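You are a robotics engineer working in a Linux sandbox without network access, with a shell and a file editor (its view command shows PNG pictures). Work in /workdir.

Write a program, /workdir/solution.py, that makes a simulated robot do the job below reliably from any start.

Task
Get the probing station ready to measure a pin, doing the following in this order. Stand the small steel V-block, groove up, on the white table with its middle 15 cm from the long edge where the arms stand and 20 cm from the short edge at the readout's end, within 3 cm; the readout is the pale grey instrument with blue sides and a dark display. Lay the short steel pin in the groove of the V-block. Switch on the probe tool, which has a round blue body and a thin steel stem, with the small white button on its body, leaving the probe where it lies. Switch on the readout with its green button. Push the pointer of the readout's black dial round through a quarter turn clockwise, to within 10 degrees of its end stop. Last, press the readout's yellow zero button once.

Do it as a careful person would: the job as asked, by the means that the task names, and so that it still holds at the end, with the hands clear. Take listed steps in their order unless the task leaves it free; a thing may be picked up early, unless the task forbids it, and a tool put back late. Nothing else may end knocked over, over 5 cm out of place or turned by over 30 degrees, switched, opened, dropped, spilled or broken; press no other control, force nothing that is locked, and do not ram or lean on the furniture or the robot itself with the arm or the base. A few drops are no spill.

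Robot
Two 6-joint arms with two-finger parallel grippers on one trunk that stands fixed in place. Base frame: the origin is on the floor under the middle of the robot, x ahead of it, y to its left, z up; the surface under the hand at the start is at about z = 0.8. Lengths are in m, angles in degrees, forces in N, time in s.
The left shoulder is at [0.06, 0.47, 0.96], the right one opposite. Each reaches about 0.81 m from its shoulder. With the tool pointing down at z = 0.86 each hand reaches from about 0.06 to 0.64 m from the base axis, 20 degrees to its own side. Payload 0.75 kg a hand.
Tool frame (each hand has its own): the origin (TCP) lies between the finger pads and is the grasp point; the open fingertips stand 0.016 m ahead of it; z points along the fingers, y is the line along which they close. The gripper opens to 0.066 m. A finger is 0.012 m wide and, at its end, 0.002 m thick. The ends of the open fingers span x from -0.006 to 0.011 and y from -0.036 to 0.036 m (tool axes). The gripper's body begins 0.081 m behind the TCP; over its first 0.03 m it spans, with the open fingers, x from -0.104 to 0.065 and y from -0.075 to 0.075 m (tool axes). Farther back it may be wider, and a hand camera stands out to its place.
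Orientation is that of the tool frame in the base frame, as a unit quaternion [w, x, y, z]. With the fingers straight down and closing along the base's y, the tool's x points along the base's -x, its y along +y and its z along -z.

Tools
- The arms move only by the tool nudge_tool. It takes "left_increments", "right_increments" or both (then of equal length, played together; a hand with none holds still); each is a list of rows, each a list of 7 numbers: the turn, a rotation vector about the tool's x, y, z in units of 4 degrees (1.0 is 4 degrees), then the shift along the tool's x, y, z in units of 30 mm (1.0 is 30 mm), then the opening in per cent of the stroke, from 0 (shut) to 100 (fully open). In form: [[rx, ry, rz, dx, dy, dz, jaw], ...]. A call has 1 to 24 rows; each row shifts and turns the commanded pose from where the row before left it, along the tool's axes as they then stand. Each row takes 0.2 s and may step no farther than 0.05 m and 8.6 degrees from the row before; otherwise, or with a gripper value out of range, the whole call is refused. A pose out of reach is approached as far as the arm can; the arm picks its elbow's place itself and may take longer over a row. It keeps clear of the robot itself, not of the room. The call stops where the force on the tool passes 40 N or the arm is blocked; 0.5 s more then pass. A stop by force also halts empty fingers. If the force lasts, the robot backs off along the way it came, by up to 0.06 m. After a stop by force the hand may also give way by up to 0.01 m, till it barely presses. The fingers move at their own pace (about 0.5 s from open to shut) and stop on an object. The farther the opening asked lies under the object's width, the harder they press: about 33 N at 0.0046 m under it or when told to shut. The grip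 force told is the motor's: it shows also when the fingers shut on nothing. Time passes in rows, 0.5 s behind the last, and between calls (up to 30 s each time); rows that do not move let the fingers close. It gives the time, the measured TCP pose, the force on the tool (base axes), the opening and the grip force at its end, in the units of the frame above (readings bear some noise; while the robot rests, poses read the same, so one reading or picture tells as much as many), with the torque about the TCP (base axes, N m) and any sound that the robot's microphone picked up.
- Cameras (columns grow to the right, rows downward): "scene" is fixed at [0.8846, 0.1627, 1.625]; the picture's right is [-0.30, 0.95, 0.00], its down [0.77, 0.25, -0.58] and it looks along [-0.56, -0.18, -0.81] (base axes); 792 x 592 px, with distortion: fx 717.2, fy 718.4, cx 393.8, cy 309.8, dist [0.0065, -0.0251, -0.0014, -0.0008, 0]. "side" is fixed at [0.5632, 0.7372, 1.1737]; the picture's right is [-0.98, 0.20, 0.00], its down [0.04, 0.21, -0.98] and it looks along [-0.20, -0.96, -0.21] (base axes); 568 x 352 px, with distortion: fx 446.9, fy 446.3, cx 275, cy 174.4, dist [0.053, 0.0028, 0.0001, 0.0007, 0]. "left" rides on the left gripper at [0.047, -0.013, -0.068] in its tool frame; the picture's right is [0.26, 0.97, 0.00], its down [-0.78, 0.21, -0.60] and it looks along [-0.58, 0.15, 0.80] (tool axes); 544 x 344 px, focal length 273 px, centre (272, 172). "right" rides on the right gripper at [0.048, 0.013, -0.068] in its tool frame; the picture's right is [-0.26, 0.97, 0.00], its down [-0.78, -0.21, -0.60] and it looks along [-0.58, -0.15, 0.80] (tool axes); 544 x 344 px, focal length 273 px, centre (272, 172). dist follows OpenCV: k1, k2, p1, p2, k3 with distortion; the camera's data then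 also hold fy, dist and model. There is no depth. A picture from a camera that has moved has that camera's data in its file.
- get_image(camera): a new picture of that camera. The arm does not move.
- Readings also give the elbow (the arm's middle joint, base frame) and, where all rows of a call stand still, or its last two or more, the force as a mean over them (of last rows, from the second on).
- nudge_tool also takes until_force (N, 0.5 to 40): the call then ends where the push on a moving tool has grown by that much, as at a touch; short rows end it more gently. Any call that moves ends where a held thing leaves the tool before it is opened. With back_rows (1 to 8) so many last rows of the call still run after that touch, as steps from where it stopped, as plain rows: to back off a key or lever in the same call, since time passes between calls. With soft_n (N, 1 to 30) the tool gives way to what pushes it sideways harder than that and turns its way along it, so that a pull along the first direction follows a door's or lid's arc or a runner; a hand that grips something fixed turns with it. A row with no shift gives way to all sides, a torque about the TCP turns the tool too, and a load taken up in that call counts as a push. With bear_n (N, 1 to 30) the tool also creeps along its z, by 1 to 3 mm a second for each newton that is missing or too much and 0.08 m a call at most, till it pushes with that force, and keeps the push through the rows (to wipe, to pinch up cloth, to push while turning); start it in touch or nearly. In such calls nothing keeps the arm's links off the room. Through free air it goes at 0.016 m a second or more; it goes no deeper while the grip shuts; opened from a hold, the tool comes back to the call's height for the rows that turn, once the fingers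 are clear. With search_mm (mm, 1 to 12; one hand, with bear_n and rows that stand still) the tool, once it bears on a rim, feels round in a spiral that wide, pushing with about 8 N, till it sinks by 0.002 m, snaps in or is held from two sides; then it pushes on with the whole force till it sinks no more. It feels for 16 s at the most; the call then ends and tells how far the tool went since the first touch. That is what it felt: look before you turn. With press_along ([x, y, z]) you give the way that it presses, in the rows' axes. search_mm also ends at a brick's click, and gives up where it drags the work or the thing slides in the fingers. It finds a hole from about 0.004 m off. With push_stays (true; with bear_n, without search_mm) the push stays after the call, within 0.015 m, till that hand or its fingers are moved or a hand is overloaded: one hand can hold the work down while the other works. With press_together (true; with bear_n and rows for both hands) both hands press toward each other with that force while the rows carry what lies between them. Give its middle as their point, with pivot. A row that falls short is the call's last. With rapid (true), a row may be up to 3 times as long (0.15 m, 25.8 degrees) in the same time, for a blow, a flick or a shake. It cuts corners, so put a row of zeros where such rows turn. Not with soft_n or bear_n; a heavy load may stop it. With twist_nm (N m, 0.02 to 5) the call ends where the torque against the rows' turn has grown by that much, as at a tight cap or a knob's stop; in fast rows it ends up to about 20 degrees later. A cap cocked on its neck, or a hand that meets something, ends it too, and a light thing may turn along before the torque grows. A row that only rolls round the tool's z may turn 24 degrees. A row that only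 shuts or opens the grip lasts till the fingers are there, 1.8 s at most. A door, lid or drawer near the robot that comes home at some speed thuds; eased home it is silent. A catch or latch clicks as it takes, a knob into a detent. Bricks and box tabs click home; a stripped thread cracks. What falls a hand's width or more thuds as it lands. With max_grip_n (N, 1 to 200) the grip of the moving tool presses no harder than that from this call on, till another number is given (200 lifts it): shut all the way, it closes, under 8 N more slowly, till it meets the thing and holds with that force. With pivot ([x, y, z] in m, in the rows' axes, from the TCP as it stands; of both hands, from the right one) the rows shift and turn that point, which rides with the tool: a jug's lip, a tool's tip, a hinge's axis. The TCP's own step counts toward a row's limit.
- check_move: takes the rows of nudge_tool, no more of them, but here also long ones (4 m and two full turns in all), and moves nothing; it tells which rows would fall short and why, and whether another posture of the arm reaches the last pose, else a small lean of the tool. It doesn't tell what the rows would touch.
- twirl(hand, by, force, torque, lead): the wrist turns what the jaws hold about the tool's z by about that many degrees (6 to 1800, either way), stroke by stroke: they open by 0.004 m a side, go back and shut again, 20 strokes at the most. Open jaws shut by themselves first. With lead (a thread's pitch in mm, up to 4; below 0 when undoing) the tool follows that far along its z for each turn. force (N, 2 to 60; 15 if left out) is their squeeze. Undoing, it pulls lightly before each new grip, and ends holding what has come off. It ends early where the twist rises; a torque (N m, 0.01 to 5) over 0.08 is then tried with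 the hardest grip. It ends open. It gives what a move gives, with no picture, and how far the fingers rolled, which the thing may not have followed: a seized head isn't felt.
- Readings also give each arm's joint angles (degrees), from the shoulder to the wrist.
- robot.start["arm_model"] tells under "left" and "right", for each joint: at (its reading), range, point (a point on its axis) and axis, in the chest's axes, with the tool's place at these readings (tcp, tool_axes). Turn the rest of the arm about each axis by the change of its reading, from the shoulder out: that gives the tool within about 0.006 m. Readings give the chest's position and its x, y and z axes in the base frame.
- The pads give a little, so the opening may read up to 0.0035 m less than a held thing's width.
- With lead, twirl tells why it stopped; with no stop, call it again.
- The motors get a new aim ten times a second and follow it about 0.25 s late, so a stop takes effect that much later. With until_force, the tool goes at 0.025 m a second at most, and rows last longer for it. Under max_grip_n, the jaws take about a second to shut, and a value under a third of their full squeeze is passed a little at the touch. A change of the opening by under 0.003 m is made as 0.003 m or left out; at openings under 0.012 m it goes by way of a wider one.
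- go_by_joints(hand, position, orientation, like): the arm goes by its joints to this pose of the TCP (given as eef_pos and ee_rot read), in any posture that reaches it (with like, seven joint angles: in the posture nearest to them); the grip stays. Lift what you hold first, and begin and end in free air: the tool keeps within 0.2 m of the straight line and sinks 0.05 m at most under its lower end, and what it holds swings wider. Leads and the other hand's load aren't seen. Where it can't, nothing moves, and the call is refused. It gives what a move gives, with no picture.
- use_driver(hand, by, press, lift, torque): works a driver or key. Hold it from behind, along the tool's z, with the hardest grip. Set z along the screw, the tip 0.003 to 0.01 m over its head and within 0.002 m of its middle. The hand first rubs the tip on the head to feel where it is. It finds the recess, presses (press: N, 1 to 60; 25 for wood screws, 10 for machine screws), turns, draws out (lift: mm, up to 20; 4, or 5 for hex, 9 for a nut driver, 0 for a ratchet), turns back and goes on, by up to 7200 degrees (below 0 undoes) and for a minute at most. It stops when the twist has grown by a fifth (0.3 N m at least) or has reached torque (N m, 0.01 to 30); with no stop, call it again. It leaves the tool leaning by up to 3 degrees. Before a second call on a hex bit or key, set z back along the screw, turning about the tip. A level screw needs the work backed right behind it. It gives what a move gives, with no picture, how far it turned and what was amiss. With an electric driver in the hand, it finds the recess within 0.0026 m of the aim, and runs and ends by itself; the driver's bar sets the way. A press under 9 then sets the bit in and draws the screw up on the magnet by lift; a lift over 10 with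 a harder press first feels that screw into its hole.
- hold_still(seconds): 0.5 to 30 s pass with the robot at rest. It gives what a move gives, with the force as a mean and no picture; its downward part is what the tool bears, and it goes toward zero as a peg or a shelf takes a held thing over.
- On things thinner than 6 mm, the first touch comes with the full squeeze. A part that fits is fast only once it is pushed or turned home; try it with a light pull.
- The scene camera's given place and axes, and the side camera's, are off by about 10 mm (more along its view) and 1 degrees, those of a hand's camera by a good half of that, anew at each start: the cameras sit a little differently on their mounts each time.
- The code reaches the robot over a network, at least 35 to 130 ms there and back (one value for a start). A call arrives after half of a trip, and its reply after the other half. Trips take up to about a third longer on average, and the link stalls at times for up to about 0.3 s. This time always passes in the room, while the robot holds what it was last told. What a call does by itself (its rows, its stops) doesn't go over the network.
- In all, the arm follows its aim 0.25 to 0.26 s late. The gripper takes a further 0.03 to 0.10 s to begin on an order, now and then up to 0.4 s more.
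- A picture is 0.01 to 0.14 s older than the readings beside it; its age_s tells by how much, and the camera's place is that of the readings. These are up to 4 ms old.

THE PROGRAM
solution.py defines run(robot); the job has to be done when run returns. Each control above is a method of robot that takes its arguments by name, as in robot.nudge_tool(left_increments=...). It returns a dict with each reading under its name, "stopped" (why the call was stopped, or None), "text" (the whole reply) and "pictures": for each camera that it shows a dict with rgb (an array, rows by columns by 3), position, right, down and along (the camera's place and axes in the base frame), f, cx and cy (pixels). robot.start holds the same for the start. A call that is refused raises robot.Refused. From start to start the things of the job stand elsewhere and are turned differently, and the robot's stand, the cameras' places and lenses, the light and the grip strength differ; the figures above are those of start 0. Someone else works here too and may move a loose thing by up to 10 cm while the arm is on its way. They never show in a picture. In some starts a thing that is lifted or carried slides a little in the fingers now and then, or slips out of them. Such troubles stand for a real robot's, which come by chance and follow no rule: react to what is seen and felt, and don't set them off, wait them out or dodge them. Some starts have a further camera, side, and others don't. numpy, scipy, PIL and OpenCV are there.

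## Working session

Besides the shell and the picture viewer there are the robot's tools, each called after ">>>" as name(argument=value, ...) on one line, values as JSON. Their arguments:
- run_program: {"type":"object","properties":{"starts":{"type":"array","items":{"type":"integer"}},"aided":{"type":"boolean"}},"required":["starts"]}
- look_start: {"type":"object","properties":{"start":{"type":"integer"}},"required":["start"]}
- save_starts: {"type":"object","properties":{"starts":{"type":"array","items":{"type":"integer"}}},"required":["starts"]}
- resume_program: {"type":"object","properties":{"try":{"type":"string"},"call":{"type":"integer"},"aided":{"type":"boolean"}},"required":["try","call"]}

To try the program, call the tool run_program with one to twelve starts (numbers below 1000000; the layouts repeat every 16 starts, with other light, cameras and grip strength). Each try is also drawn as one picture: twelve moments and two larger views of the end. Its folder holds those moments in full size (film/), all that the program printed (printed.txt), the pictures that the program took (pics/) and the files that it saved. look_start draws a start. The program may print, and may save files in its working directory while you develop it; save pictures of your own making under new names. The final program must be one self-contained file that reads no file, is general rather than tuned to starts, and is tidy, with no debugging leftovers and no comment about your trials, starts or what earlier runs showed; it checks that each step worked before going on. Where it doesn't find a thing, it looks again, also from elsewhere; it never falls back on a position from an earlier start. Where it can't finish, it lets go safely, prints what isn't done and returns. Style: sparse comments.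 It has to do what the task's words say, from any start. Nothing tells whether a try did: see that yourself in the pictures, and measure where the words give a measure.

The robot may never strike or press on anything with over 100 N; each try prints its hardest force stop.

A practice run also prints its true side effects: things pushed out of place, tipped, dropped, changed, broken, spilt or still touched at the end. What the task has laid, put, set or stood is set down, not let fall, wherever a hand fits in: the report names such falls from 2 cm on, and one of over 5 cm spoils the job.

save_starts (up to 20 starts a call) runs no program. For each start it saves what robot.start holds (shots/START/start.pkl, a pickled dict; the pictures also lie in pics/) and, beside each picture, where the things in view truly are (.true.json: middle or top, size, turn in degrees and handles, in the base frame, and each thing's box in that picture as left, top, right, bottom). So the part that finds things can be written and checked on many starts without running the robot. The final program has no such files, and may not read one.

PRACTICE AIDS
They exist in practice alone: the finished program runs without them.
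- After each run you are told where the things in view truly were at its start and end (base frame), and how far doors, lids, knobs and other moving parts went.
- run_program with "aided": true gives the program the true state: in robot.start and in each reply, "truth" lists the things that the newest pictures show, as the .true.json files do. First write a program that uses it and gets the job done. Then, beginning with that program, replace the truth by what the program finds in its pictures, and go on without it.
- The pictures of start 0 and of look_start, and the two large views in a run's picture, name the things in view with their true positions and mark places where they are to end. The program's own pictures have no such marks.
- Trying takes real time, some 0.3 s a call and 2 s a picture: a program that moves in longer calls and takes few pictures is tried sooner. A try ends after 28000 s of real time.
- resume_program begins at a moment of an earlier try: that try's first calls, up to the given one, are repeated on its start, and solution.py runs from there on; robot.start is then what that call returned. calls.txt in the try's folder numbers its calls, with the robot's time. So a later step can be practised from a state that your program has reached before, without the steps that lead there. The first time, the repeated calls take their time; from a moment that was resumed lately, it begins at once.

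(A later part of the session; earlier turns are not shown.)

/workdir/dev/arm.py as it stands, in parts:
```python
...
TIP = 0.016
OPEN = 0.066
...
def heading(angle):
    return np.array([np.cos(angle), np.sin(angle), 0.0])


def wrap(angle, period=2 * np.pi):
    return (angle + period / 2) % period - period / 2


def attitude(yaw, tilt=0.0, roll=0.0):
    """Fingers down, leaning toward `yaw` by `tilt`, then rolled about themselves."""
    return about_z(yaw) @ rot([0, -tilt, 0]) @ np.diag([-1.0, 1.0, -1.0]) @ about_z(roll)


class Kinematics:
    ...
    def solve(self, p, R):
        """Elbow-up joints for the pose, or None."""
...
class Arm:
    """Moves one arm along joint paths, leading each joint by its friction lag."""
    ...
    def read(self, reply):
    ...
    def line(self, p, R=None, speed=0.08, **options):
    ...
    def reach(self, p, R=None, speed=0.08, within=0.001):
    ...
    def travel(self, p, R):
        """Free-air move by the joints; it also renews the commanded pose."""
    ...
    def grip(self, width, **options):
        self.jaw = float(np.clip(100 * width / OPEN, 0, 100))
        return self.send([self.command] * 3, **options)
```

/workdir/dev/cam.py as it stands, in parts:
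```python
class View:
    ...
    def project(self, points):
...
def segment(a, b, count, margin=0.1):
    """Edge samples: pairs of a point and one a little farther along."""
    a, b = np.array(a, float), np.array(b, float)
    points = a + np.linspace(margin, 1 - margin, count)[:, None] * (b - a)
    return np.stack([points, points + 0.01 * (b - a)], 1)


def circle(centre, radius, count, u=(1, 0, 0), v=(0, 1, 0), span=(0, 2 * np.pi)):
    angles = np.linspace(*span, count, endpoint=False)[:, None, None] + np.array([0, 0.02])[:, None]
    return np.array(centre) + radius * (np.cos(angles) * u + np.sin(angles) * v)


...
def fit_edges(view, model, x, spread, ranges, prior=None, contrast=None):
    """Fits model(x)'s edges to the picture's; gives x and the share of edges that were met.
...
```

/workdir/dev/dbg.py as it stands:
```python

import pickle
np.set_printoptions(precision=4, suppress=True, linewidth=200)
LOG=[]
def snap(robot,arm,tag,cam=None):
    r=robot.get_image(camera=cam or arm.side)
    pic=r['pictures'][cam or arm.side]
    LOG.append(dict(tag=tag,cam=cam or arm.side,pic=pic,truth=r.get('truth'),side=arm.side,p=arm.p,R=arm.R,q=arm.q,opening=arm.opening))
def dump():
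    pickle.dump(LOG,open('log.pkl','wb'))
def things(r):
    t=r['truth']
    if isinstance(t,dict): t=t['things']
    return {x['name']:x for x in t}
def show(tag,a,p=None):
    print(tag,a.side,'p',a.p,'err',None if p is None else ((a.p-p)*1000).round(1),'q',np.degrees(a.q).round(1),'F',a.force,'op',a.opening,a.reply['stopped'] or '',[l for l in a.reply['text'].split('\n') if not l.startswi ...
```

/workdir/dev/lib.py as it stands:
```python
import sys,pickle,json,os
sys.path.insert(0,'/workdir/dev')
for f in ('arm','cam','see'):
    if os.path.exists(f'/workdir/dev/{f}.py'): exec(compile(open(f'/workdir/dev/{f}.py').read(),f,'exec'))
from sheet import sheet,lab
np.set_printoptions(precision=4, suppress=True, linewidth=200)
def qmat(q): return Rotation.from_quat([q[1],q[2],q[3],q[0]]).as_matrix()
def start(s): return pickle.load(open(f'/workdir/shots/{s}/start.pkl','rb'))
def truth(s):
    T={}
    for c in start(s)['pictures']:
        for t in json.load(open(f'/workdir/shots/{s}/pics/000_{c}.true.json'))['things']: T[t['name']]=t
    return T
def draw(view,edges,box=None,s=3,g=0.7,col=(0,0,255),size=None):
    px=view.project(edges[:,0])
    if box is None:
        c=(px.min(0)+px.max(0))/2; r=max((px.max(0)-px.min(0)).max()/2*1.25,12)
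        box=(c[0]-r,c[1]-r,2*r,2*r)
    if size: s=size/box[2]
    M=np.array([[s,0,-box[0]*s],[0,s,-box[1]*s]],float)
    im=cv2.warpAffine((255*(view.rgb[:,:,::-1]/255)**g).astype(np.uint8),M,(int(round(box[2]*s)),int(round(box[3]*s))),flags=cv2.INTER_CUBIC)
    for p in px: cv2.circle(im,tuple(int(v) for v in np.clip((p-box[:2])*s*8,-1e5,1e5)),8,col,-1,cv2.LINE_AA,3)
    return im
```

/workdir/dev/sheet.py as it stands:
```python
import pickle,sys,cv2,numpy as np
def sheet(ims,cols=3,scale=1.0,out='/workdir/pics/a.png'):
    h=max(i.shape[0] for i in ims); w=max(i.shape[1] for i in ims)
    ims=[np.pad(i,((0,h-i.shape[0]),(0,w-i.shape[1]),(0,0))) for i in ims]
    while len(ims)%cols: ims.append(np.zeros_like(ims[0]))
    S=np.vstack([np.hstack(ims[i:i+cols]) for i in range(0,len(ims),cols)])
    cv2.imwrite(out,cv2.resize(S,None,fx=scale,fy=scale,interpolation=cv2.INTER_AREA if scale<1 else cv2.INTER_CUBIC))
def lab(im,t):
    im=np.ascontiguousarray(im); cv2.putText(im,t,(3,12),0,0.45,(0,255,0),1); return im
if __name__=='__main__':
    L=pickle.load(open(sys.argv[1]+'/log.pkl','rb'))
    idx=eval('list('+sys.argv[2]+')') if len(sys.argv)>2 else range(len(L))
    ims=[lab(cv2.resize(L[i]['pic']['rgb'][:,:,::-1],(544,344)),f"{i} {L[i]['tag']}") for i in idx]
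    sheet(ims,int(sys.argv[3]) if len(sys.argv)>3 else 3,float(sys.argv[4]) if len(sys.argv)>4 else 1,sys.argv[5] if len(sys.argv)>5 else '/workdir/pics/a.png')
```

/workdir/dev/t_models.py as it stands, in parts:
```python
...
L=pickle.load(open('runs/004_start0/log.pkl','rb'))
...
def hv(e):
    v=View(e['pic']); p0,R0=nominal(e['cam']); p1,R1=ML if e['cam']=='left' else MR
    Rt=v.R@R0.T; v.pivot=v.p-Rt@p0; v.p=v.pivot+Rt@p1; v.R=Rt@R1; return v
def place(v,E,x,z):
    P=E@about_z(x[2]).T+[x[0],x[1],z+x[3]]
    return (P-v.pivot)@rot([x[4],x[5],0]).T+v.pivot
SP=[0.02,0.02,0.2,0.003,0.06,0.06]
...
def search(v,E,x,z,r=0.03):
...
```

View /workdir/pics/a.png

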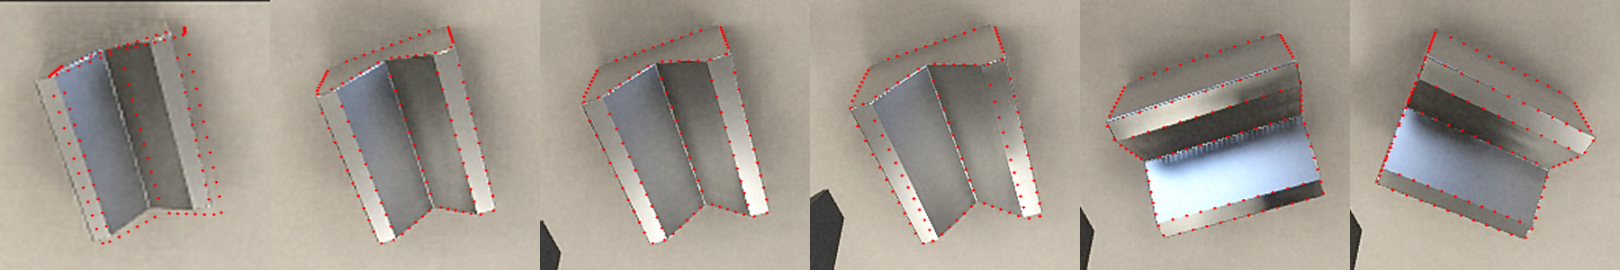

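```bash
cd /workdir; cat > dev/t_models2.py <<'E'
src=open('/workdir/dev/t_models.py').read().split("if __name__")[0]; exec(src)
def drum(c,r,z0,z1,eye,n=24):
    E=circle([c[0],c[1],z1],r,n)
    near=((E[:,0,:2]-c)*(eye[:2]-E[:,0,:2])).sum(1)>0
    return E,near
def readout(s,eye,near=None):
    rb,hb,rd,hd,bl,bw,bh,gu,gv,yv,c0,c1,ch=s
    out=[];nears=[]
    for k,(c,r,h,n) in enumerate([((gu,gv),rb,hb,24),((gu,yv),rb,hb,24),((0,0),rd,hd,32)]):
        E,nr=drum(np.array(c),r,0,h,eye,n)
        if near is not None: nr=near[k]
        E[nr,:,2]=0; out.append(E); nears.append(nr)
    out+=[segment([-bl,bw,bh],[bl,bw,bh],8),segment([-bl,-bw,bh],[bl,-bw,bh],8),segment([bl,-bw,bh],[bl,bw,bh],4,0.25),segment([-bl,-bw,bh],[-bl,bw,bh],4,0.25)]
    out+=[segment([-0.05,c0,ch],[0.10,c0,ch],20),segment([-0.05,c1,ch],[0.10,c1,ch],20)]
    return np.concatenate(out),nears
S=np.array([0.0105,0.005,0.017,0.004,0.017,0.0045,0.021,-0.005,0.113,0.065,-0.066,0.150,0.0])
SS=np.array([2,2,2,2,2,2,3,0.3,0.3,0.3,4,4,0.5])*1e-3
VV=[hv(L[i]) for i in range(12,19)]
for v,i in zip(VV,range(12,19)):
    v.clear=1-cv2.dilate((cv2.connectedComponents((v.rgb.mean(2)<45).astype(np.uint8))[1]>0).astype(np.uint8)*0,np.ones((5,5))).astype(np.float32)
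X=[];EY=[]
for v in VV:
    x=np.array([0.652,0.078,0,0,0,0]); eye=v.p-[0.652,0.078,0.915]; EY.append(eye)
    X.append(search(v,readout(S,eye)[0],x,0.915,0.015))
for it in range(7):
    N=len(S);H=np.diag(1/SS**2);b=np.zeros(N)
    for i,v in enumerate(VV):
        nr=readout(S,EY[i])[1]; f=lambda x,S:place(v,readout(S,EY[i],nr)[0],x,0.915)
        X[i],q=fit_edges(v,lambda x:f(x,S),X[i],SP,[8,5] if it<3 else [3,2],prior=np.r_[X[i][:3],0,0,0])
        at,n,found,trust,J,move=fit_edges.last
        miss=found-J@move; w=2*trust/(1+(miss/(3 if it<3 else 1))**2)**2
        at=v.project(f(X[i],S)[:,0])
        Js=np.stack([((v.project(f(X[i],S+d)[:,0])-at)*n).sum(1)*1e5 for d in np.eye(N)*1e-5],1)
        A=J.T@(J*w[:,None])+np.eye(6); B=J.T@(Js*w[:,None]); ga=J.T@(w*miss)-np.r_[0,0,0,X[i][3:]]/SP
        H+=Js.T@(Js*w[:,None])-B.T@np.linalg.solve(A,B); b+=Js.T@(w*miss)-B.T@np.linalg.solve(A,ga)
        if it==6: print(X[i]*[1000,1000,57.3,1000,57.3,57.3],q)
    S=S+np.linalg.solve(H,b)
print(S*1000,np.sqrt(np.diag(np.linalg.inv(H)))*1000)
sheet([draw(v,place(v,readout(S,e)[0],x,0.915),(120,20,400,200),2) for v,x,e in [list(zip(VV,X,EY))[k] for k in (1,3,5,6)]],2)
E
python3 dev/t_models2.py | grep -v calib
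```

```text
[654.8765  79.232    0.1552   3.9583   0.4418  -0.375 ] 0.8456017937458736
[655.9214  76.8361   0.0731  -1.5396  -0.7921  -0.2072] 0.6405247279575893
[654.4915  78.0713   0.0487   3.4098   0.9716  -0.3208] 0.6619718309859155
[655.2504  78.1574  -0.0227  -0.2223  -0.2552  -0.1244] 0.593352829200634
[654.1922  74.6225   0.2368  -1.0924   2.0573  -0.6838] 0.59251341272573
[655.1763  78.1907   0.1645  -1.0425   1.0862  -0.4516] 0.6690124200314892
[655.3408  79.2527  -0.5824   0.8024   0.8604   0.3673] 0.8250517192639802
[  9.9732   3.3178  16.9917   6.1194  17.4075   4.5842  21.0586  -5.8051 113.0573  65.5739 -72.902  150.5978  -3.4537] [0.0674 0.3633 0.0849 0.3564 0.0791 0.0481 0.1822 0.1398 0.2536 0.1735 0.6935 0.405  0.3937]
```

View /workdir/pics/a.png

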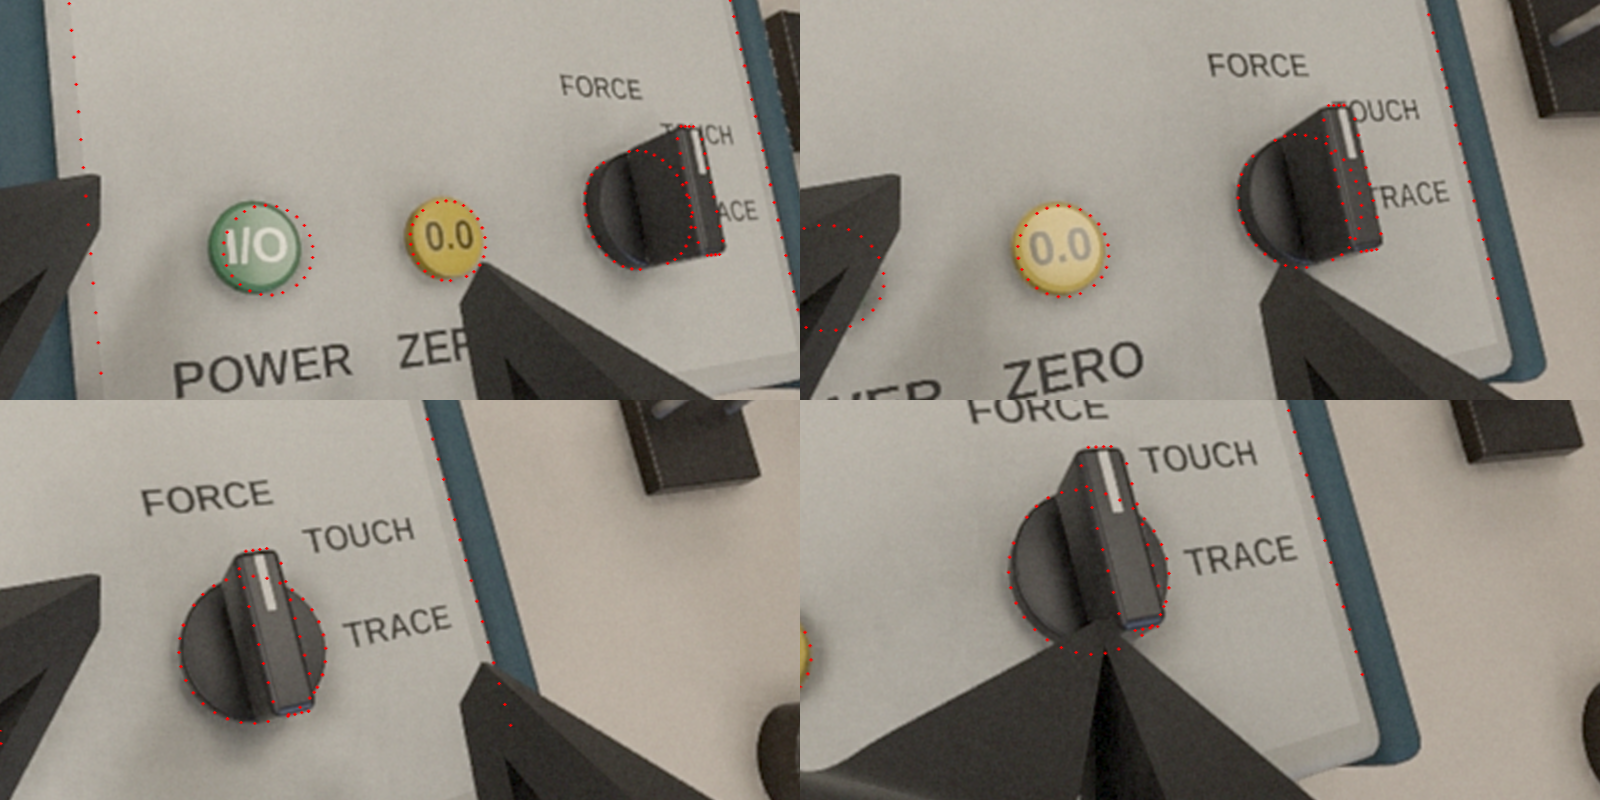

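```bash
cd /workdir; cat dev/arm.py dev/dbg.py > solution.py; cat >> solution.py <<'E'
def tcp(point,R,local): return point-R@np.array(local)
def run(robot):
    T=things(robot.start)
    L,Rr=Arm(robot,'left'),Arm(robot,'right')
    D=np.radians
    try:
        L.travel(np.array([0.3,0.47,1.15]),attitude(0))
        a=Rr
        c=np.array(T['vee block']['centre'])+[0.001,0,0]; yaw=wrap(D(T['vee block']['yaw']+90)-0.8,np.pi)+0.8
        R=attitude(yaw); c[2]=0.808; p=tcp(c,R,[0.004,0,TIP])
        a.travel(p+[0,0,0.1],R); a.reach(p+[0,0,0.04],R)
        a.reach(p,R,0.05); show('at blk',a,p); snap(robot,a,'at blk')
        a.grip(0); show('grip',a,p); snap(robot,a,'grip')
        a.line(p+[0,0,0.018],R,0.04); show('lift',a,p+[0,0,0.018]); snap(robot,a,'lift')
        R=attitude(0.8); g=np.array([0.38,0.08,0.808]); p=tcp(g,R,[0.004,0,TIP])
        a.reach(p+[0,0,0.018],R,0.06,0.002); show('carried',a,p+[0,0,0.018]); snap(robot,a,'carried')
        for h in (0.006,0.002,-0.001,-0.004):
            a.line(p+[0,0,h],R,0.02,free=False); show('down',a,p+[0,0,h])
        a.grip(OPEN); show('open',a,p)
        a.line(p+[0,0,0.06],R); show('up',a,p+[0,0,0.06]); snap(robot,a,'placed'); print(things(a.reply)['vee block'])
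        Rb=R
        c=np.array(T['steel dowel pin']['centre'])+[0.001,0,0]; R=attitude(0); c[2]=0.803; p=tcp(c,R,[0.005,0,TIP])
        a.reach(p+[0,0,0.06],R); a.grip(0.03); snap(robot,a,'pin30'); a.reach(p+[0,0,0.01],R)
        for h in (0.003,0,-0.002,-0.004):
            a.line(p+[0,0,h],R,0.02,free=False); show('down',a,p+[0,0,h])
        snap(robot,a,'at pin')
        a.grip(0); show('grip',a,p); snap(robot,a,'grip')
        a.line(p+[0,0,0.05],R); show('lift',a,p+[0,0,0.05]); snap(robot,a,'lift')
        b=things(LOG[-1])['vee block']; print(b, things(LOG[-1])['steel dowel pin'])
        g=np.array(b['centre'])+[0.001,0,0]; g[2]=0.825; R=Rb; p=tcp(g,R,[0.005,0,TIP])
        a.reach(p+[0,0,0.03],R); snap(robot,a,'over'); a.reach(p+[0,0,0.012],R); snap(robot,a,'over')
        for h in (0.004,0.002,0,-0.002):
            a.line(p+[0,0,h],R,0.02,free=False); show('down',a,p+[0,0,h])
        a.line(p+[0,0,0.002],R,0.02); show('back',a,p)
        a.grip(0.013); show('open',a,p); snap(robot,a,'released')
        a.line(p+[0,0,0.04],R); a.grip(OPEN); snap(robot,a,'laid'); print(things(LOG[-1])['vee block'], things(LOG[-1])['steel dowel pin'])
        a.line(p+[0,0,0.15],R); a.travel(np.array([0.3,-0.47,1.15]),attitude(0))
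        a=L
        def press(name,c,R,local):
            p=tcp(c,R,local)
            a.reach(p+[0,0,0.02],R); snap(robot,a,name); a.reach(p+[0,0,0.004],R,0.02)
            for h in np.arange(0.002,-0.011,-0.0015):
                a.line(p+[0,0,h],R,0.01,free=False); show(name+' %.1f'%(h*1000),a,p); print('    now',things(a.reply)[name]['now'],a.reply['time'])
                if h<-0.004 and 'click' in a.heard: break
            snap(robot,a,name+' down')
            a.line(p+[0,0,0.03],R,0.04); show('off',a,p); snap(robot,a,name+' after')
        c=np.array(T['probe power button']['handles'][0])+[0.002,0,0]; R=attitude(0,D(5))
        a.travel(c+[0,0,0.13],R); a.grip(0)
        press('probe power button',c,R,[0.005,0,TIP])
        a.reach(c+[-0.05,0,0.13],R); a.grip(OPEN); snap(robot,a,'front'); a.grip(0)
        def att(c):
            d=c-a.kin.shoulder; az=np.arctan2(d[1],d[0]); return attitude(az,D(44),D(168))
        c=np.array(T['readout power button']['handles'][0])+[0.003,0,0]; R=att(c)
        a.travel(c+[-0.04,0.02,0.10],R)
        press('readout power button',c,R,[0.0,0,TIP])
        c=np.array(T['readout mode dial']['pivot'])+[0.003,0,0.0085]; R=att(c)
        def arc(ang,r=0.016): return tcp(c+r*heading(D(ang)),R,[0.003,0,TIP])+[0,0,0.003]
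        a.reach(arc(240,0.018)+[0,0,0.03],R); snap(robot,a,'dial')
        a.reach(arc(240,0.018),R,0.03); show('dial',a,arc(240,0.018)); snap(robot,a,'dial')
        for ang in np.arange(225,95,-12):
            a.line(arc(ang,0.014),R,0.01,free=False); show('dial %d'%ang,a,arc(ang,0.014)); print('    now',things(a.reply)['readout mode dial']['now'])
            if ang in (189,153,117): snap(robot,a,'dial')
        a.line(arc(130,0.022),R,0.02); a.line(a.p+[0,0,0.03],R,0.04); snap(robot,a,'dial after')
        c=np.array(T['readout zero button']['handles'][0])+[0.003,0,0]; R=att(c)
        a.reach(tcp(c,R,[0,0,TIP])+[0,0,0.035],R)
        press('readout zero button',c,R,[0.0,0,TIP])
        a.line(a.p+[-0.05,0,0.08],R); a.grip(OPEN); a.travel(np.array([0.42,0.17,1.03]),attitude(0)); snap(robot,a,'front'); snap(robot,a,'end','scene')
    finally:
        dump()
E
```

```text
(no output)
```

>>> run_program(starts=[0], aided=true)

```text
start 0: the program ran to its end; ended at 245 s after 185 calls; force stops 5, the hardest at 40 N; side effects: none; picture: runs/005_start0/film.png
truly, at the start (base frame, m): vee block middle [0.428, -0.11, 0.816], turned 175.0 degrees; table readout end top [0.38, -0.08, 0.8], turned -90.0 degrees; steel dowel pin middle [0.32, -0.05, 0.804], turned -90.0 degrees; probe power button middle [0.526, 0.19, 0.865], slid to -0.0 (shut 0.0, open 0.002); readout power button middle [0.647, 0.191, 0.918], slid to -0.0 (shut 0.0, open 0.002); readout mode dial middle [0.652, 0.078, 0.924], turned to 0.0 degrees (shut 0.0, open 90.0); readout zero button middle [0.647, 0.143, 0.918], slid to -0.0 (shut 0.0, open 0.002); probe roller middle [0.365, 0.19, 0.832], turned to -0.0 degrees (shut 0.0, open 360.0); eraser middle [0.3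, -0.17, 0.806], turned -90.0 degrees; probe tool middle [0.452, 0.19, 0.832], turned -90.0 degrees; masking tape middle [0.35, -0.35, 0.812], turned -90.0 degrees
truly, at the end (base frame, m): vee block middle [0.365, 0.037, 0.816], turned 137.0 degrees; table readout end top [0.38, -0.08, 0.8], turned -90.0 degrees; steel dowel pin middle [0.32, -0.05, 0.804], turned -90.0 degrees; probe power button middle [0.527, 0.189, 0.865], slid to -0.0 (shut 0.0, open 0.002); readout power button middle [0.647, 0.191, 0.918], slid to -0.0 (shut 0.0, open 0.002); readout mode dial middle [0.652, 0.078, 0.924], turned to 90.0 degrees (shut 0.0, open 90.0); readout zero button middle [0.647, 0.143, 0.918], slid to -0.0 (shut 0.0, open 0.002); probe roller middle [0.365, 0.189, 0.832], turned to -0.0 degrees (shut 0.0, open 360.0); probe tool middle [0.452, 0.189, 0.832], turned -90.0 degrees; probe readout middle [0.68, 0.12, 0.857], turned -90.0 degrees; marker pen middle [0.35, -0.5, 0.809], turned -90.0 degrees; masking tape middle [0.35, -0.35, 0.812], turned -90.0 degrees; eraser middle [0.3, -0.17, 0.806], turned -90.0 degrees; reference ball middle [0.53, -0.3, 0.844], turned -90.0 degrees
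truly, parts that move: probe power button slides from 0 (shut) to 2 (open) mm: -0 at the start, -0 to 2 on the way, -0 at the end; readout power button slides from 0 (shut) to 2 (open) mm: -0 at the start, -0 to 2 on the way, -0 at the end; readout mode dial turns from 0 (shut) to 90 (open) degrees: 0 at the start, 0 to 90 on the way, 90 at the end; readout zero button slides from 0 (shut) to 2 (open) mm: -0 at the start, -0 to 2 on the way, -0 at the end; probe roller turns from 0 (shut) to 360 (open) degrees: -0 at the start, -0 to -0 on the way, -0 at the end
so far: 5, the hardest at 40 N']
    now 48.1
dial 117 left p [0.6304 0.0857 0.9379] err [ -6.9 -11.5   1.9] q [  33.8   44.5   55.4    1.1   35.8 -169.1] F [-26.2   8.    0.9] op 0.0  ['stops so far: 5, the hardest at 40 N']
    now 46.0
dial 105 left p [0.6315 0.085  0.9386] err [ -8.5 -13.3   2.6] q [  33.8   44.9   54.3    0.8   36.7 -169.2] F [-29.9  11.5   0.3] op 0.0  ['stops so far: 5, the hardest at 40 N']
    now 46.0
readout zero button 2.0 left p [0.6412 0.1489 0.9335] err [0.9 0.5 2. ] q [  28.9   39.1   66.1    0.2   30.7 -168.2] F [ 6.1 -2.5  6.1] op 0.0  ['stops so far: 5, the hardest at 40 N']
    now 0.0004 222.4
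readout zero button 0.5 left p [0.6412 0.1489 0.9331] err [0.9 0.5 1.6] q [  28.9   39.1   66.1    0.2   30.7 -168.2] F [-0.5  1.3  5.6] op 0.0  ['stops so far: 5, the hardest at 40 N']
    now 0.0008 223.6
readout zero button -1.0 left p [0.6417 0.1486 0.933 ] err [1.4 0.2 1.5] q [  29.    39.2   66.1   -0.3   30.5 -167.6] F [ 5.1 -2.7  7.4] op 0.0  ['heard: click', 'stops so far: 5, the hardest at 40 N']
    now 0.0009 224.9
readout zero button -2.5 left p [0.6418 0.1485 0.9315] err [ 1.5  0.1 -0. ] q [  29.    39.1   66.6   -0.3   29.6 -168.1] F [ 5.4 -1.7  8.9] op 0.0  ['stops so far: 5, the hardest at 40 N']
    now 0.002 226.5
readout zero button -4.0 left p [0.642  0.1484 0.9312] err [ 1.7  0.  -0.3] q [  28.9   39.2   66.6    0.1   29.6 -168.5] F [ 8.6 -3.1 10.6] op 0.0  ['stops so far: 5, the hardest at 40 N']
    now 0.002 228.1
readout zero button -5.5 left p [0.642  0.1485 0.9312] err [ 1.7  0.1 -0.3] q [  28.9   39.2   66.6   -0.1   29.5 -168.1] F [ 4.8 -2.6  8.7] op 0.0  ['stops so far: 5, the hardest at 40 N']
    now 0.002 229.7
readout zero button -7.0 left p [0.6421 0.1485 0.9311] err [ 1.8  0.1 -0.4] q [  28.9   39.1   66.8    0.2   29.2 -168.5] F [ 6.3 -2.6  8.8] op 0.0  ['stops so far: 5, the hardest at 40 N']
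    now 0.002 231.5
readout zero button -8.5 left p [0.6421 0.1485 0.9312] err [ 1.8  0.1 -0.3] q [  28.9   39.1   66.9   -0.3   29.1 -168. ] F [12.1 -5.6 11. ] op 0.0  ['stops so far: 5, the hardest at 40 N']
    now 0.002 233.4
readout zero button -10.0 left p [0.6421 0.1486 0.9311] err [ 1.8  0.2 -0.4] q [  28.9   39.1   67.     0.1   28.9 -168.2] F [-2.3  1.8  9.1] op 0.0  ['stops so far: 5, the hardest at 40 N']
    now 0.002 235.4
off left p [0.639  0.1498 0.9606] err [-1.3  1.4 29.1] q [  29.    37.    64.5   -0.3   34.2 -168.1] F [-0.1  0.2 -9.2] op 0.0  ['stops so far: 5, the hardest at 40 N']
```

```bash
cd /workdir; head -n -21 runs/005_start0/printed.txt | sed -E "s/'stops so far[^']*'//; s/ q \[[^]]*\]//; s/(left|right) p //; s/readout //; s/power button//" | awk '/^    now/{printf " %s",$0; next}{printf "\n%s",$0}' | cut -c1-330; python3 dev/sheet.py runs/005_start0 'range(0,16)' 4 0.72;  python3 dev/sheet.py runs/005_start0 'range(16,31)' 4 0.72 pics/b.png
```

```text
at blk [ 0.4284 -0.1046  0.8256] err [-0.9  1.4  1.6] F [5.5 4.3 6.3] op 0.066  []
grip [ 0.4282 -0.1051  0.8252] err [-1.1  0.9  1.2] F [ 7.1  7.4 10.1] op 0.0399  []
lift [ 0.4264 -0.1092  0.8326] err [-2.9 -3.2 -9.4] F [ -1.5  -0.5 -14.7] op 0.0398  []
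carried [0.3799 0.0311 0.827 ] err [ -2.9 -51.8 -15. ] F [-12.4 -17.5  -3.3] op 0.0398 stopped in row 17 (right hand): the force on the tool passed its limit at 40 N (the readings are from after the stop); the commanded pose is now the measured one [, 'stopped in row 17 (right hand): the force on the tool passed its limit at 40 
down [0.3751 0.0345 0.8243] err [ -7.7 -48.4  -5.7] F [-19.8 -30.   -3.1] op 0.0398 stopped in row 8 (right hand): the force on the tool passed its limit at 40 N (the readings are from after the stop); the commanded pose is now the measured one [, 'stopped in row 8 (right hand): the force on the tool passed its limit at 40 N (th
down [0.3738 0.0359 0.8239] err [ -9.  -47.   -2.1] F [-18.8 -29.6  -4.1] op 0.0398 stopped in row 5 (right hand): the force on the tool passed its limit at 40 N (the readings are from after the stop); the commanded pose is now the measured one [, 'stopped in row 5 (right hand): the force on the tool passed its limit at 40 N (th
down [0.3698 0.0405 0.8228] err [-13.  -42.4  -0.2] F [-10.1 -16.4  -2.3] op 0.0398 stopped in row 8 (right hand): the force on the tool passed its limit at 40 N (the readings are from after the stop); the commanded pose is now the measured one [, 'stopped in row 8 (right hand): the force on the tool passed its limit at 40 N (th
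down [0.3693 0.041  0.8229] err [-13.5 -41.9   2.9] F [11.2 18.4  3.1] op 0.0398 stopped in row 5 (right hand): the force on the tool passed its limit at 40 N (the readings are from after the stop); the commanded pose is now the measured one [, 'stopped in row 5 (right hand): the force on the tool passed its limit at 40 N (the r
open [0.3692 0.0411 0.822 ] err [-13.6 -41.8  -2. ] F [10.6 17.6  1.4] op 0.0658  []
up [0.36   0.0465 0.9   ] err [-22.8 -36.4  16. ] F [-3.3 -7.1 -6.6] op 0.0658  []
{'name': 'vee block', 'centre': [0.365, 0.037, 0.816], 'size': [0.04, 0.05, 0.032], 'yaw': 137.0, 'tilt': 0, 'foot_top_z': [0.8, 0.832]}
down [ 0.3278 -0.0466  0.8389] err [ 1.8  3.4 16.9] F [-2.6 -3.8  5.2] op 0.0298  []
down [ 0.328  -0.0462  0.8357] err [ 2.   3.8 16.7] F [-0.5 -2.1  5. ] op 0.0298  []
down [ 0.328  -0.0468  0.8324] err [ 2.   3.2 15.4] F [-4.7 -7.8  4.1] op 0.0298  []
down [ 0.3292 -0.0461  0.8308] err [ 3.2  3.9 15.8] F [2.5 4.2 6. ] op 0.0298  []
grip [ 0.3286 -0.0473  0.8292] err [ 2.6  2.7 10.2] F [-6.3 -9.7  1.3] op 0.0  []
lift [ 0.3281 -0.0461  0.8903] err [ 2.1  3.9 21.3] F [ 0.   1.  -9.3] op 0.0  []
{'name': 'vee block', 'centre': [0.365, 0.037, 0.816], 'size': [0.04, 0.05, 0.032], 'yaw': 137.0, 'tilt': 0, 'foot_top_z': [0.8, 0.832]} {'name': 'steel dowel pin', 'centre': [0.32, -0.05, 0.804], 'size': [0.008, 0.008, 0.04], 'yaw': -90.0, 'tilt': 90, 'foot_top_z': [0.799, 0.808]}
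down [0.371  0.0418 0.8399] err [ 1.5  1.2 -5.1] F [1.3 2.8 1.3] op 0.0  []
down [0.3696 0.0406 0.842 ] err [ 0.1  0.  -1. ] F [12.7 20.2  0.2] op 0.0  []
down [0.3708 0.044  0.8481] err [1.3 3.4 7.1] F [20.2 32.5 -2.3] op 0.0  []
down [0.3692 0.0386 0.8432] err [-0.3 -2.   4.2] F [-16.1 -25.9  -0.6] op 0.0  []
back [0.3717 0.0435 0.848 ] err [2.2 2.9 7. ] F [-2.6 -5.1 -7.1] op 0.0  []
open [0.3726 0.0452 0.8553] err [ 3.1  4.6 14.3] F [ -7.6 -11.3  -6.3] op 0.013  []
{'name': 'vee block', 'centre': [0.365, 0.037, 0.816], 'size': [0.04, 0.05, 0.032], 'yaw': 137.0, 'tilt': 0, 'foot_top_z': [0.8, 0.832]} {'name': 'steel dowel pin', 'centre': [0.32, -0.05, 0.804], 'size': [0.008, 0.008, 0.04], 'yaw': -90.0, 'tilt': 90, 'foot_top_z': [0.799, 0.808]}
probe  2.0 [0.5321 0.1895 0.8871] err [ 0.5 -0.5  3.7] F [ 23.2 -13.9  -0.1] op 0.0  []     now -0.0 108.6
probe  0.5 [0.5313 0.1902 0.8835] err [-0.3  0.2  0.1] F [-4.3  2.3  3.9] op 0.0  []     now 0.0002 110.0
probe  -1.0 [0.5312 0.1904 0.8833] err [-0.4  0.4 -0.1] F [-6.9  2.9  3.9] op 0.0  []     now 0.0007 111.2
probe  -2.5 [0.5312 0.1906 0.882 ] err [-0.4  0.6 -1.4] F [-8.6  3.8  5.1] op 0.0  ['heard: click', ]     now 0.002 112.6
probe  -4.0 [0.5316 0.1892 0.8815] err [ 0.  -0.8 -1.9] F [10.3 -8.4 12.7] op 0.0  []     now 0.002 113.9
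probe  -5.5 [0.5316 0.1888 0.8815] err [ 0.  -1.2 -1.9] F [ 9.3 -7.2 13.1] op 0.0  []     now 0.002 115.3
probe  -7.0 [0.5314 0.1874 0.8817] err [-0.2 -2.6 -1.7] F [ 16.6 -10.7  15.3] op 0.0  []     now 0.002 116.9
probe  -8.5 [0.5313 0.1879 0.8818] err [-0.3 -2.1 -1.6] F [ 3.6 -3.7 10.3] op 0.0  []     now 0.002 118.7
probe  -10.0 [0.5315 0.1887 0.8816] err [-0.1 -1.3 -1.8] F [-15.8   9.    5.9] op 0.0  []     now 0.002 120.7
off [0.5311 0.1917 0.9136] err [-0.5  1.7 30.2] F [-2.3  0.4 -9.2] op 0.0  []
 2.0 [0.6391 0.195  0.9335] err [-0.9 -0.7  2. ] F [-15.    8.2   1.3] op 0.0  []     now 0.0005 148.6
 0.5 [0.6395 0.1954 0.9325] err [-0.5 -0.3  1. ] F [ 3.6 -2.9  7.7] op 0.0  ['heard: click', ]     now 0.0016 149.8
 -1.0 [0.6399 0.1953 0.9313] err [-0.1 -0.4 -0.2] F [ 2.9 -2.9  8.7] op 0.0  []     now 0.002 151.2
 -2.5 [0.64   0.1953 0.9313] err [ 0.  -0.4 -0.2] F [-3.7  1.3  6.6] op 0.0  []     now 0.002 152.6
 -4.0 [0.64   0.1953 0.9313] err [ 0.  -0.4 -0.2] F [-9.5  5.5  7.4] op 0.0  []     now 0.002 153.9
 -5.5 [0.6407 0.1948 0.9315] err [ 0.7 -0.9 -0. ] F [ 5.  -3.6 11.1] op 0.0  []     now 0.002 155.5
 -7.0 [0.6407 0.1948 0.9315] err [ 0.7 -0.9 -0. ] F [ 4.9 -2.8 11.8] op 0.0  []     now 0.002 157.3
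 -8.5 [0.6407 0.1949 0.9315] err [ 0.7 -0.8 -0. ] F [-3.1  0.3 10. ] op 0.0  []     now 0.002 159.3
 -10.0 [0.6417 0.1947 0.9312] err [ 1.7 -1.  -0.3] F [ 6.2 -3.6 14.2] op 0.0  []     now 0.002 161.5
off [0.638  0.1963 0.9567] err [-2.   0.6 25.2] F [ 0.  -1.5 -9.6] op 0.0  []
dial [0.6311 0.0698 0.9339] err [-3.5  0.6 -2.1] F [-0.1 -4.1 -7. ] op 0.0  []
dial 225 [0.6313 0.0718 0.9344] err [-2.4 -3.1 -1.6] F [ 15.4 -16.8  -2.8] op 0.0  []     now 17.3
dial 213 [0.6336 0.0795 0.9354] err [ 1.7  2.4 -0.6] F [ 19.6 -14.1  -3. ] op 0.0  ['heard: click', ]     now 45.7
dial 201 [0.6318 0.0817 0.9355] err [ 1.3  2.  -0.5] F [ 26.  -18.7  -1.2] op 0.0  []     now 45.8
dial 189 [0.6295 0.0828 0.9353] err [-0.3  0.2 -0.7] F [ 28.4 -18.6  -0.1] op 0.0  []     now 45.7
dial 177 [0.6287 0.0851 0.9355] err [-0.9 -0.4 -0.5] F [ 25.6 -20.4  -0.1] op 0.0  []     now 46.0
dial 165 [0.6283 0.086  0.9359] err [-1.8 -2.4 -0.1] F [ 1.5 -6.  -7.1] op 0.0  []     now 46.3
dial 153 [0.6279 0.0867 0.9362] err [-3.2 -4.4  0.2] F [ 25.8 -22.5  -0.3] op 0.0  []     now 47.3
dial 141 [0.6284 0.0872 0.9369] err [-4.3 -6.4  0.9] F [-22.4   8.4   1.7] op 0.0  []     now 47.6
dial 129 [0.6289 0.0868 0.9371] err [-5.9 -8.8  1.1] F [-33.9  13.9  -0.9] op 0.0  []     now 48.1
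dial 117 [0.6304 0.0857 0.9379] err [ -6.9 -11.5   1.9] F [-26.2   8.    0.9] op 0.0  []     now 46.0
```

View /workdir/pics/a.png

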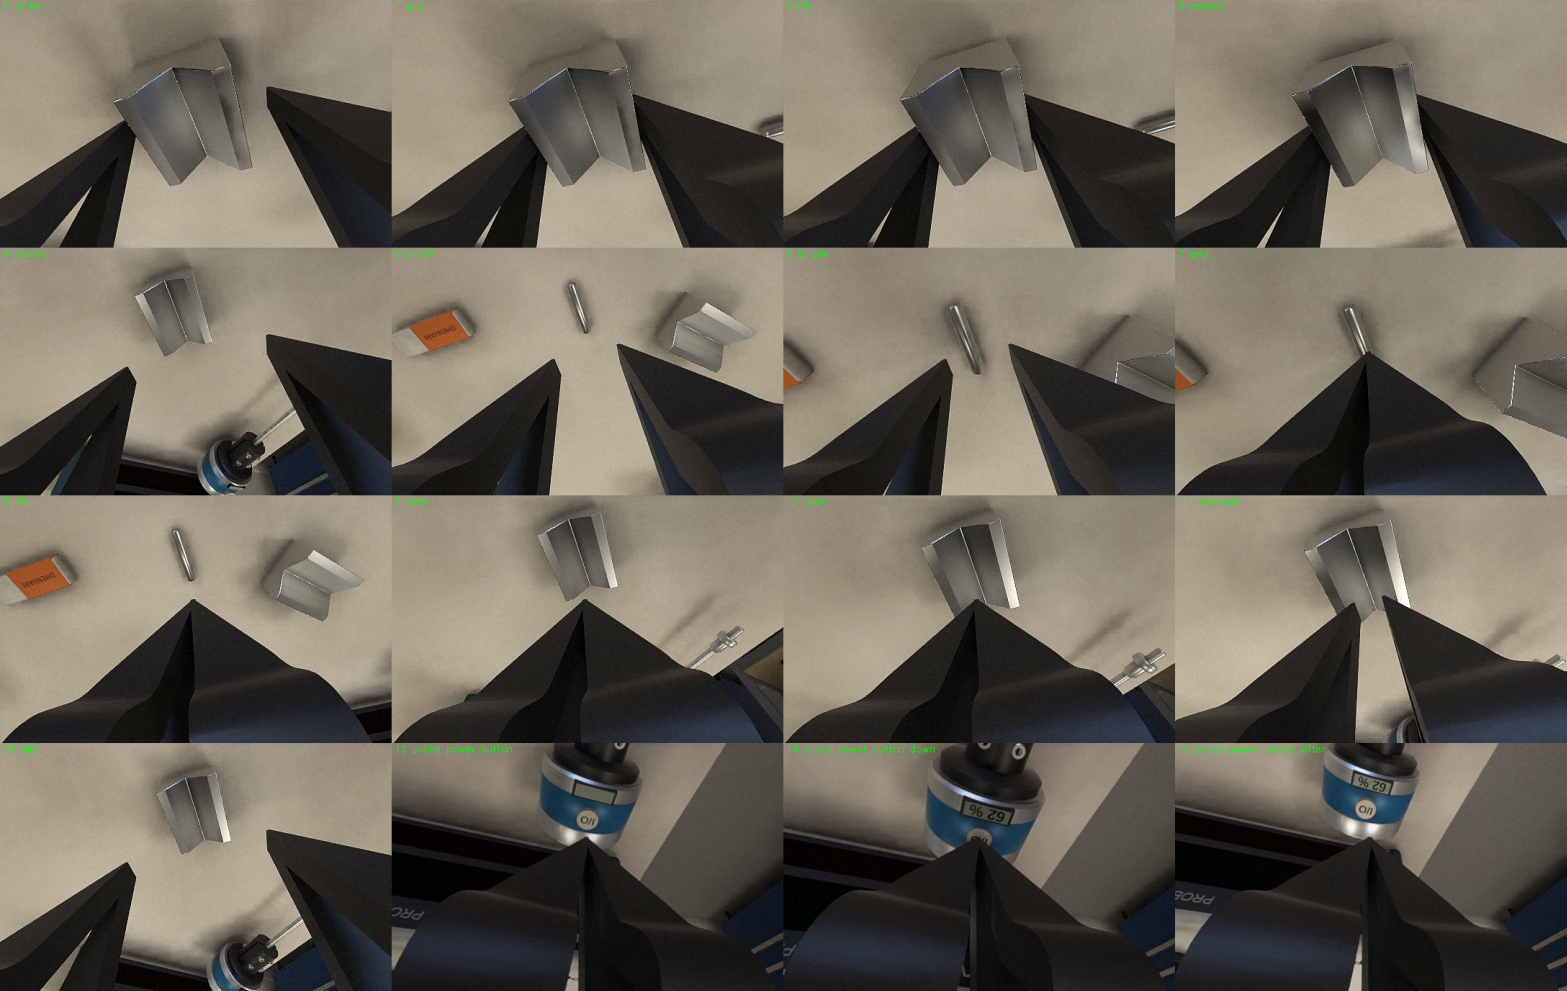

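View /workdir/pics/b.png

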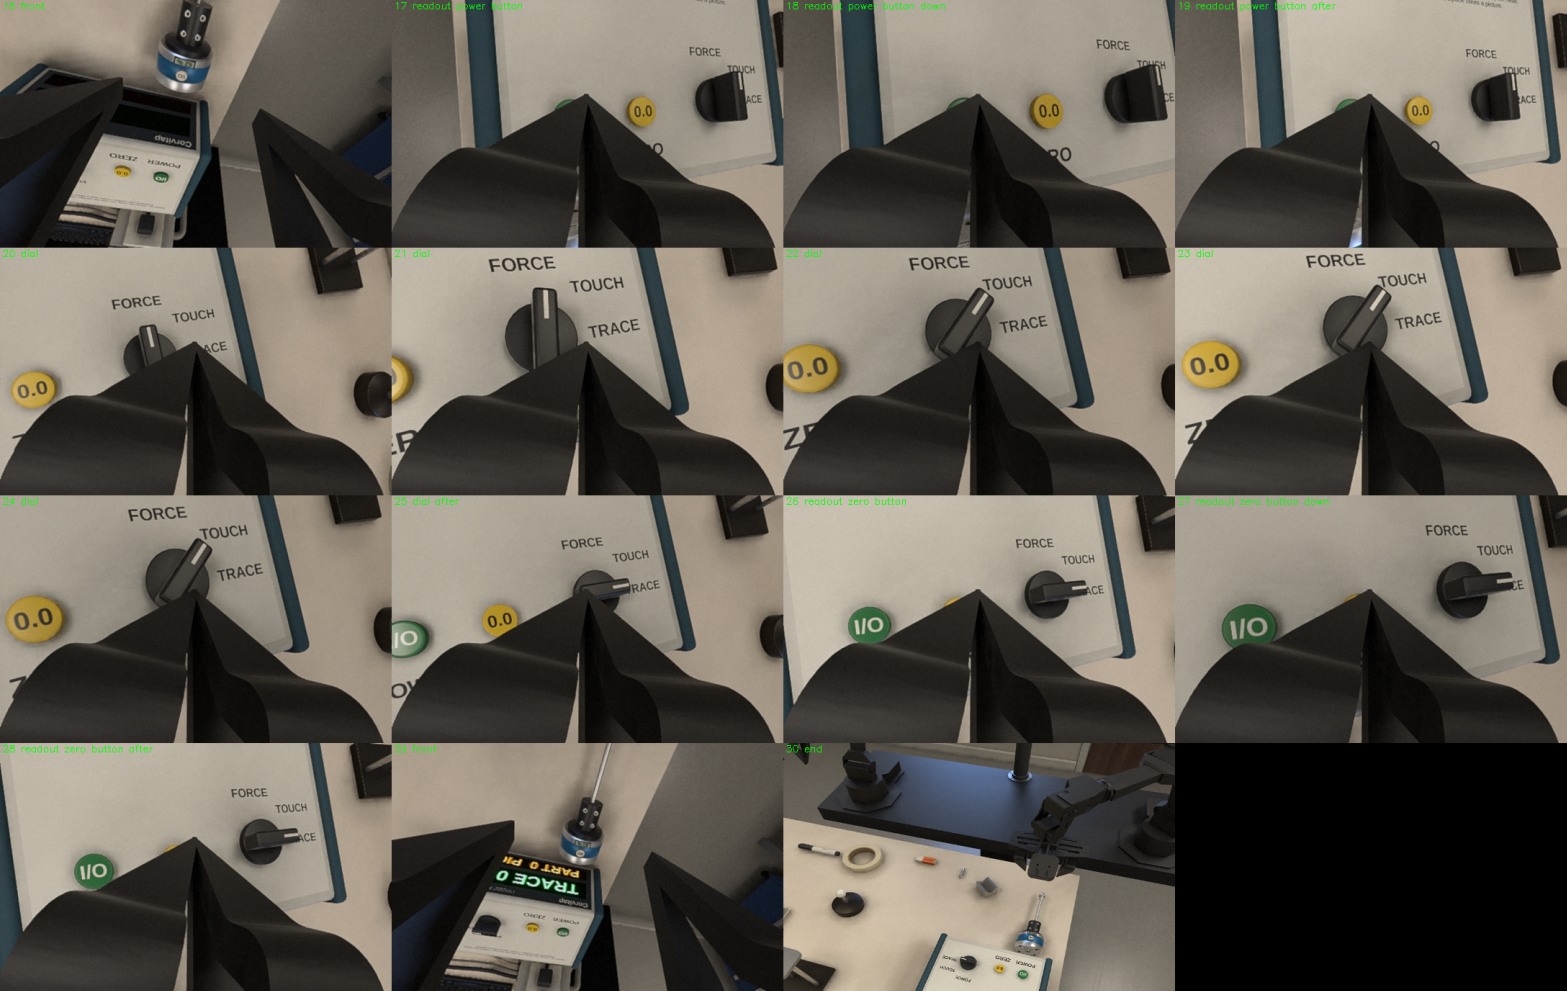

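>>> save_starts(starts=[16,17,18,19,20,21,22,23,24,25,26,27,28,29,30,31,32,33,34,35])

```text
shots/16: start.pkl, pics/000_scene.true.json, pics/000_right.true.json, pics/000_left.true.json, pics/000_side.true.json
shots/17: start.pkl, pics/000_scene.true.json, pics/000_right.true.json, pics/000_left.true.json, pics/000_side.true.json
shots/18: start.pkl, pics/000_scene.true.json, pics/000_right.true.json, pics/000_left.true.json, pics/000_side.true.json
shots/19: start.pkl, pics/000_scene.true.json, pics/000_right.true.json, pics/000_left.true.json, pics/000_side.true.json
shots/20: start.pkl, pics/000_scene.true.json, pics/000_right.true.json, pics/000_left.true.json, pics/000_side.true.json
shots/21: start.pkl, pics/000_scene.true.json, pics/000_right.true.json, pics/000_left.true.json, pics/000_side.true.json
shots/22: start.pkl, pics/000_scene.true.json, pics/000_right.true.json, pics/000_left.true.json, pics/000_side.true.json
shots/23: start.pkl, pics/000_scene.true.json, pics/000_right.true.json, pics/000_left.true.json, pics/000_side.true.json
shots/24: start.pkl, pics/000_scene.true.json, pics/000_right.true.json, pics/000_left.true.json, pics/000_side.true.json
shots/25: start.pkl, pics/000_scene.true.json, pics/000_right.true.json, pics/000_left.true.json, pics/000_side.true.json
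shots/26: start.pkl, pics/000_scene.true.json, pics/000_right.true.json, pics/000_left.true.json, pics/000_side.true.json
shots/27: start.pkl, pics/000_scene.true.json, pics/000_right.true.json, pics/000_left.true.json, pics/000_side.true.json
shots/28: start.pkl, pics/000_scene.true.json, pics/000_right.true.json, pics/000_left.true.json, pics/000_side.true.json
shots/29: start.pkl, pics/000_scene.true.json, pics/000_right.true.json, pics/000_left.true.json, pics/000_side.true.json
shots/30: start.pkl, pics/000_scene.true.json, pics/000_right.true.json, pics/000_left.true.json, pics/000_side.true.json
shots/31: start.pkl, pics/000_scene.true.json, pics/000_right.true.json, pics/000_left.true.json, pics/000_side.true.json
shots/32: start.pkl, pics/000_scene.true.json, pics/000_right.true.json, pics/000_left.true.json, pics/000_side.true.json
shots/33: start.pkl, pics/000_scene.true.json, pics/000_right.true.json, pics/000_left.true.json, pics/000_side.true.json
shots/34: start.pkl, pics/000_scene.true.json, pics/000_right.true.json, pics/000_left.true.json, pics/000_side.true.json
shots/35: start.pkl, pics/000_scene.true.json, pics/000_right.true.json, pics/000_left.true.json, pics/000_side.true.json
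```

>>> save_starts(starts=[36,37,38,39,40,41,42,43,44,45,46,47,48,49,50,51,52,53,54,55])

```text
shots/36: start.pkl, pics/000_scene.true.json, pics/000_right.true.json, pics/000_left.true.json, pics/000_side.true.json
shots/37: start.pkl, pics/000_scene.true.json, pics/000_right.true.json, pics/000_left.true.json, pics/000_side.true.json
shots/38: start.pkl, pics/000_scene.true.json, pics/000_right.true.json, pics/000_left.true.json, pics/000_side.true.json
shots/39: start.pkl, pics/000_scene.true.json, pics/000_right.true.json, pics/000_left.true.json, pics/000_side.true.json
shots/40: start.pkl, pics/000_scene.true.json, pics/000_right.true.json, pics/000_left.true.json, pics/000_side.true.json
shots/41: start.pkl, pics/000_scene.true.json, pics/000_right.true.json, pics/000_left.true.json, pics/000_side.true.json
shots/42: start.pkl, pics/000_scene.true.json, pics/000_right.true.json, pics/000_left.true.json, pics/000_side.true.json
shots/43: start.pkl, pics/000_scene.true.json, pics/000_right.true.json, pics/000_left.true.json, pics/000_side.true.json
shots/44: start.pkl, pics/000_scene.true.json, pics/000_right.true.json, pics/000_left.true.json, pics/000_side.true.json
shots/45: start.pkl, pics/000_scene.true.json, pics/000_right.true.json, pics/000_left.true.json, pics/000_side.true.json
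shots/46: start.pkl, pics/000_scene.true.json, pics/000_right.true.json, pics/000_left.true.json, pics/000_side.true.json
shots/47: start.pkl, pics/000_scene.true.json, pics/000_right.true.json, pics/000_left.true.json, pics/000_side.true.json
shots/48: start.pkl, pics/000_scene.true.json, pics/000_right.true.json, pics/000_left.true.json, pics/000_side.true.json
shots/49: start.pkl, pics/000_scene.true.json, pics/000_right.true.json, pics/000_left.true.json, pics/000_side.true.json
shots/50: start.pkl, pics/000_scene.true.json, pics/000_right.true.json, pics/000_left.true.json, pics/000_side.true.json
shots/51: start.pkl, pics/000_scene.true.json, pics/000_right.true.json, pics/000_left.true.json, pics/000_side.true.json
shots/52: start.pkl, pics/000_scene.true.json, pics/000_right.true.json, pics/000_left.true.json, pics/000_side.true.json
shots/53: start.pkl, pics/000_scene.true.json, pics/000_right.true.json, pics/000_left.true.json, pics/000_side.true.json
shots/54: start.pkl, pics/000_scene.true.json, pics/000_right.true.json, pics/000_left.true.json, pics/000_side.true.json
shots/55: start.pkl, pics/000_scene.true.json, pics/000_right.true.json, pics/000_left.true.json, pics/000_side.true.json
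```

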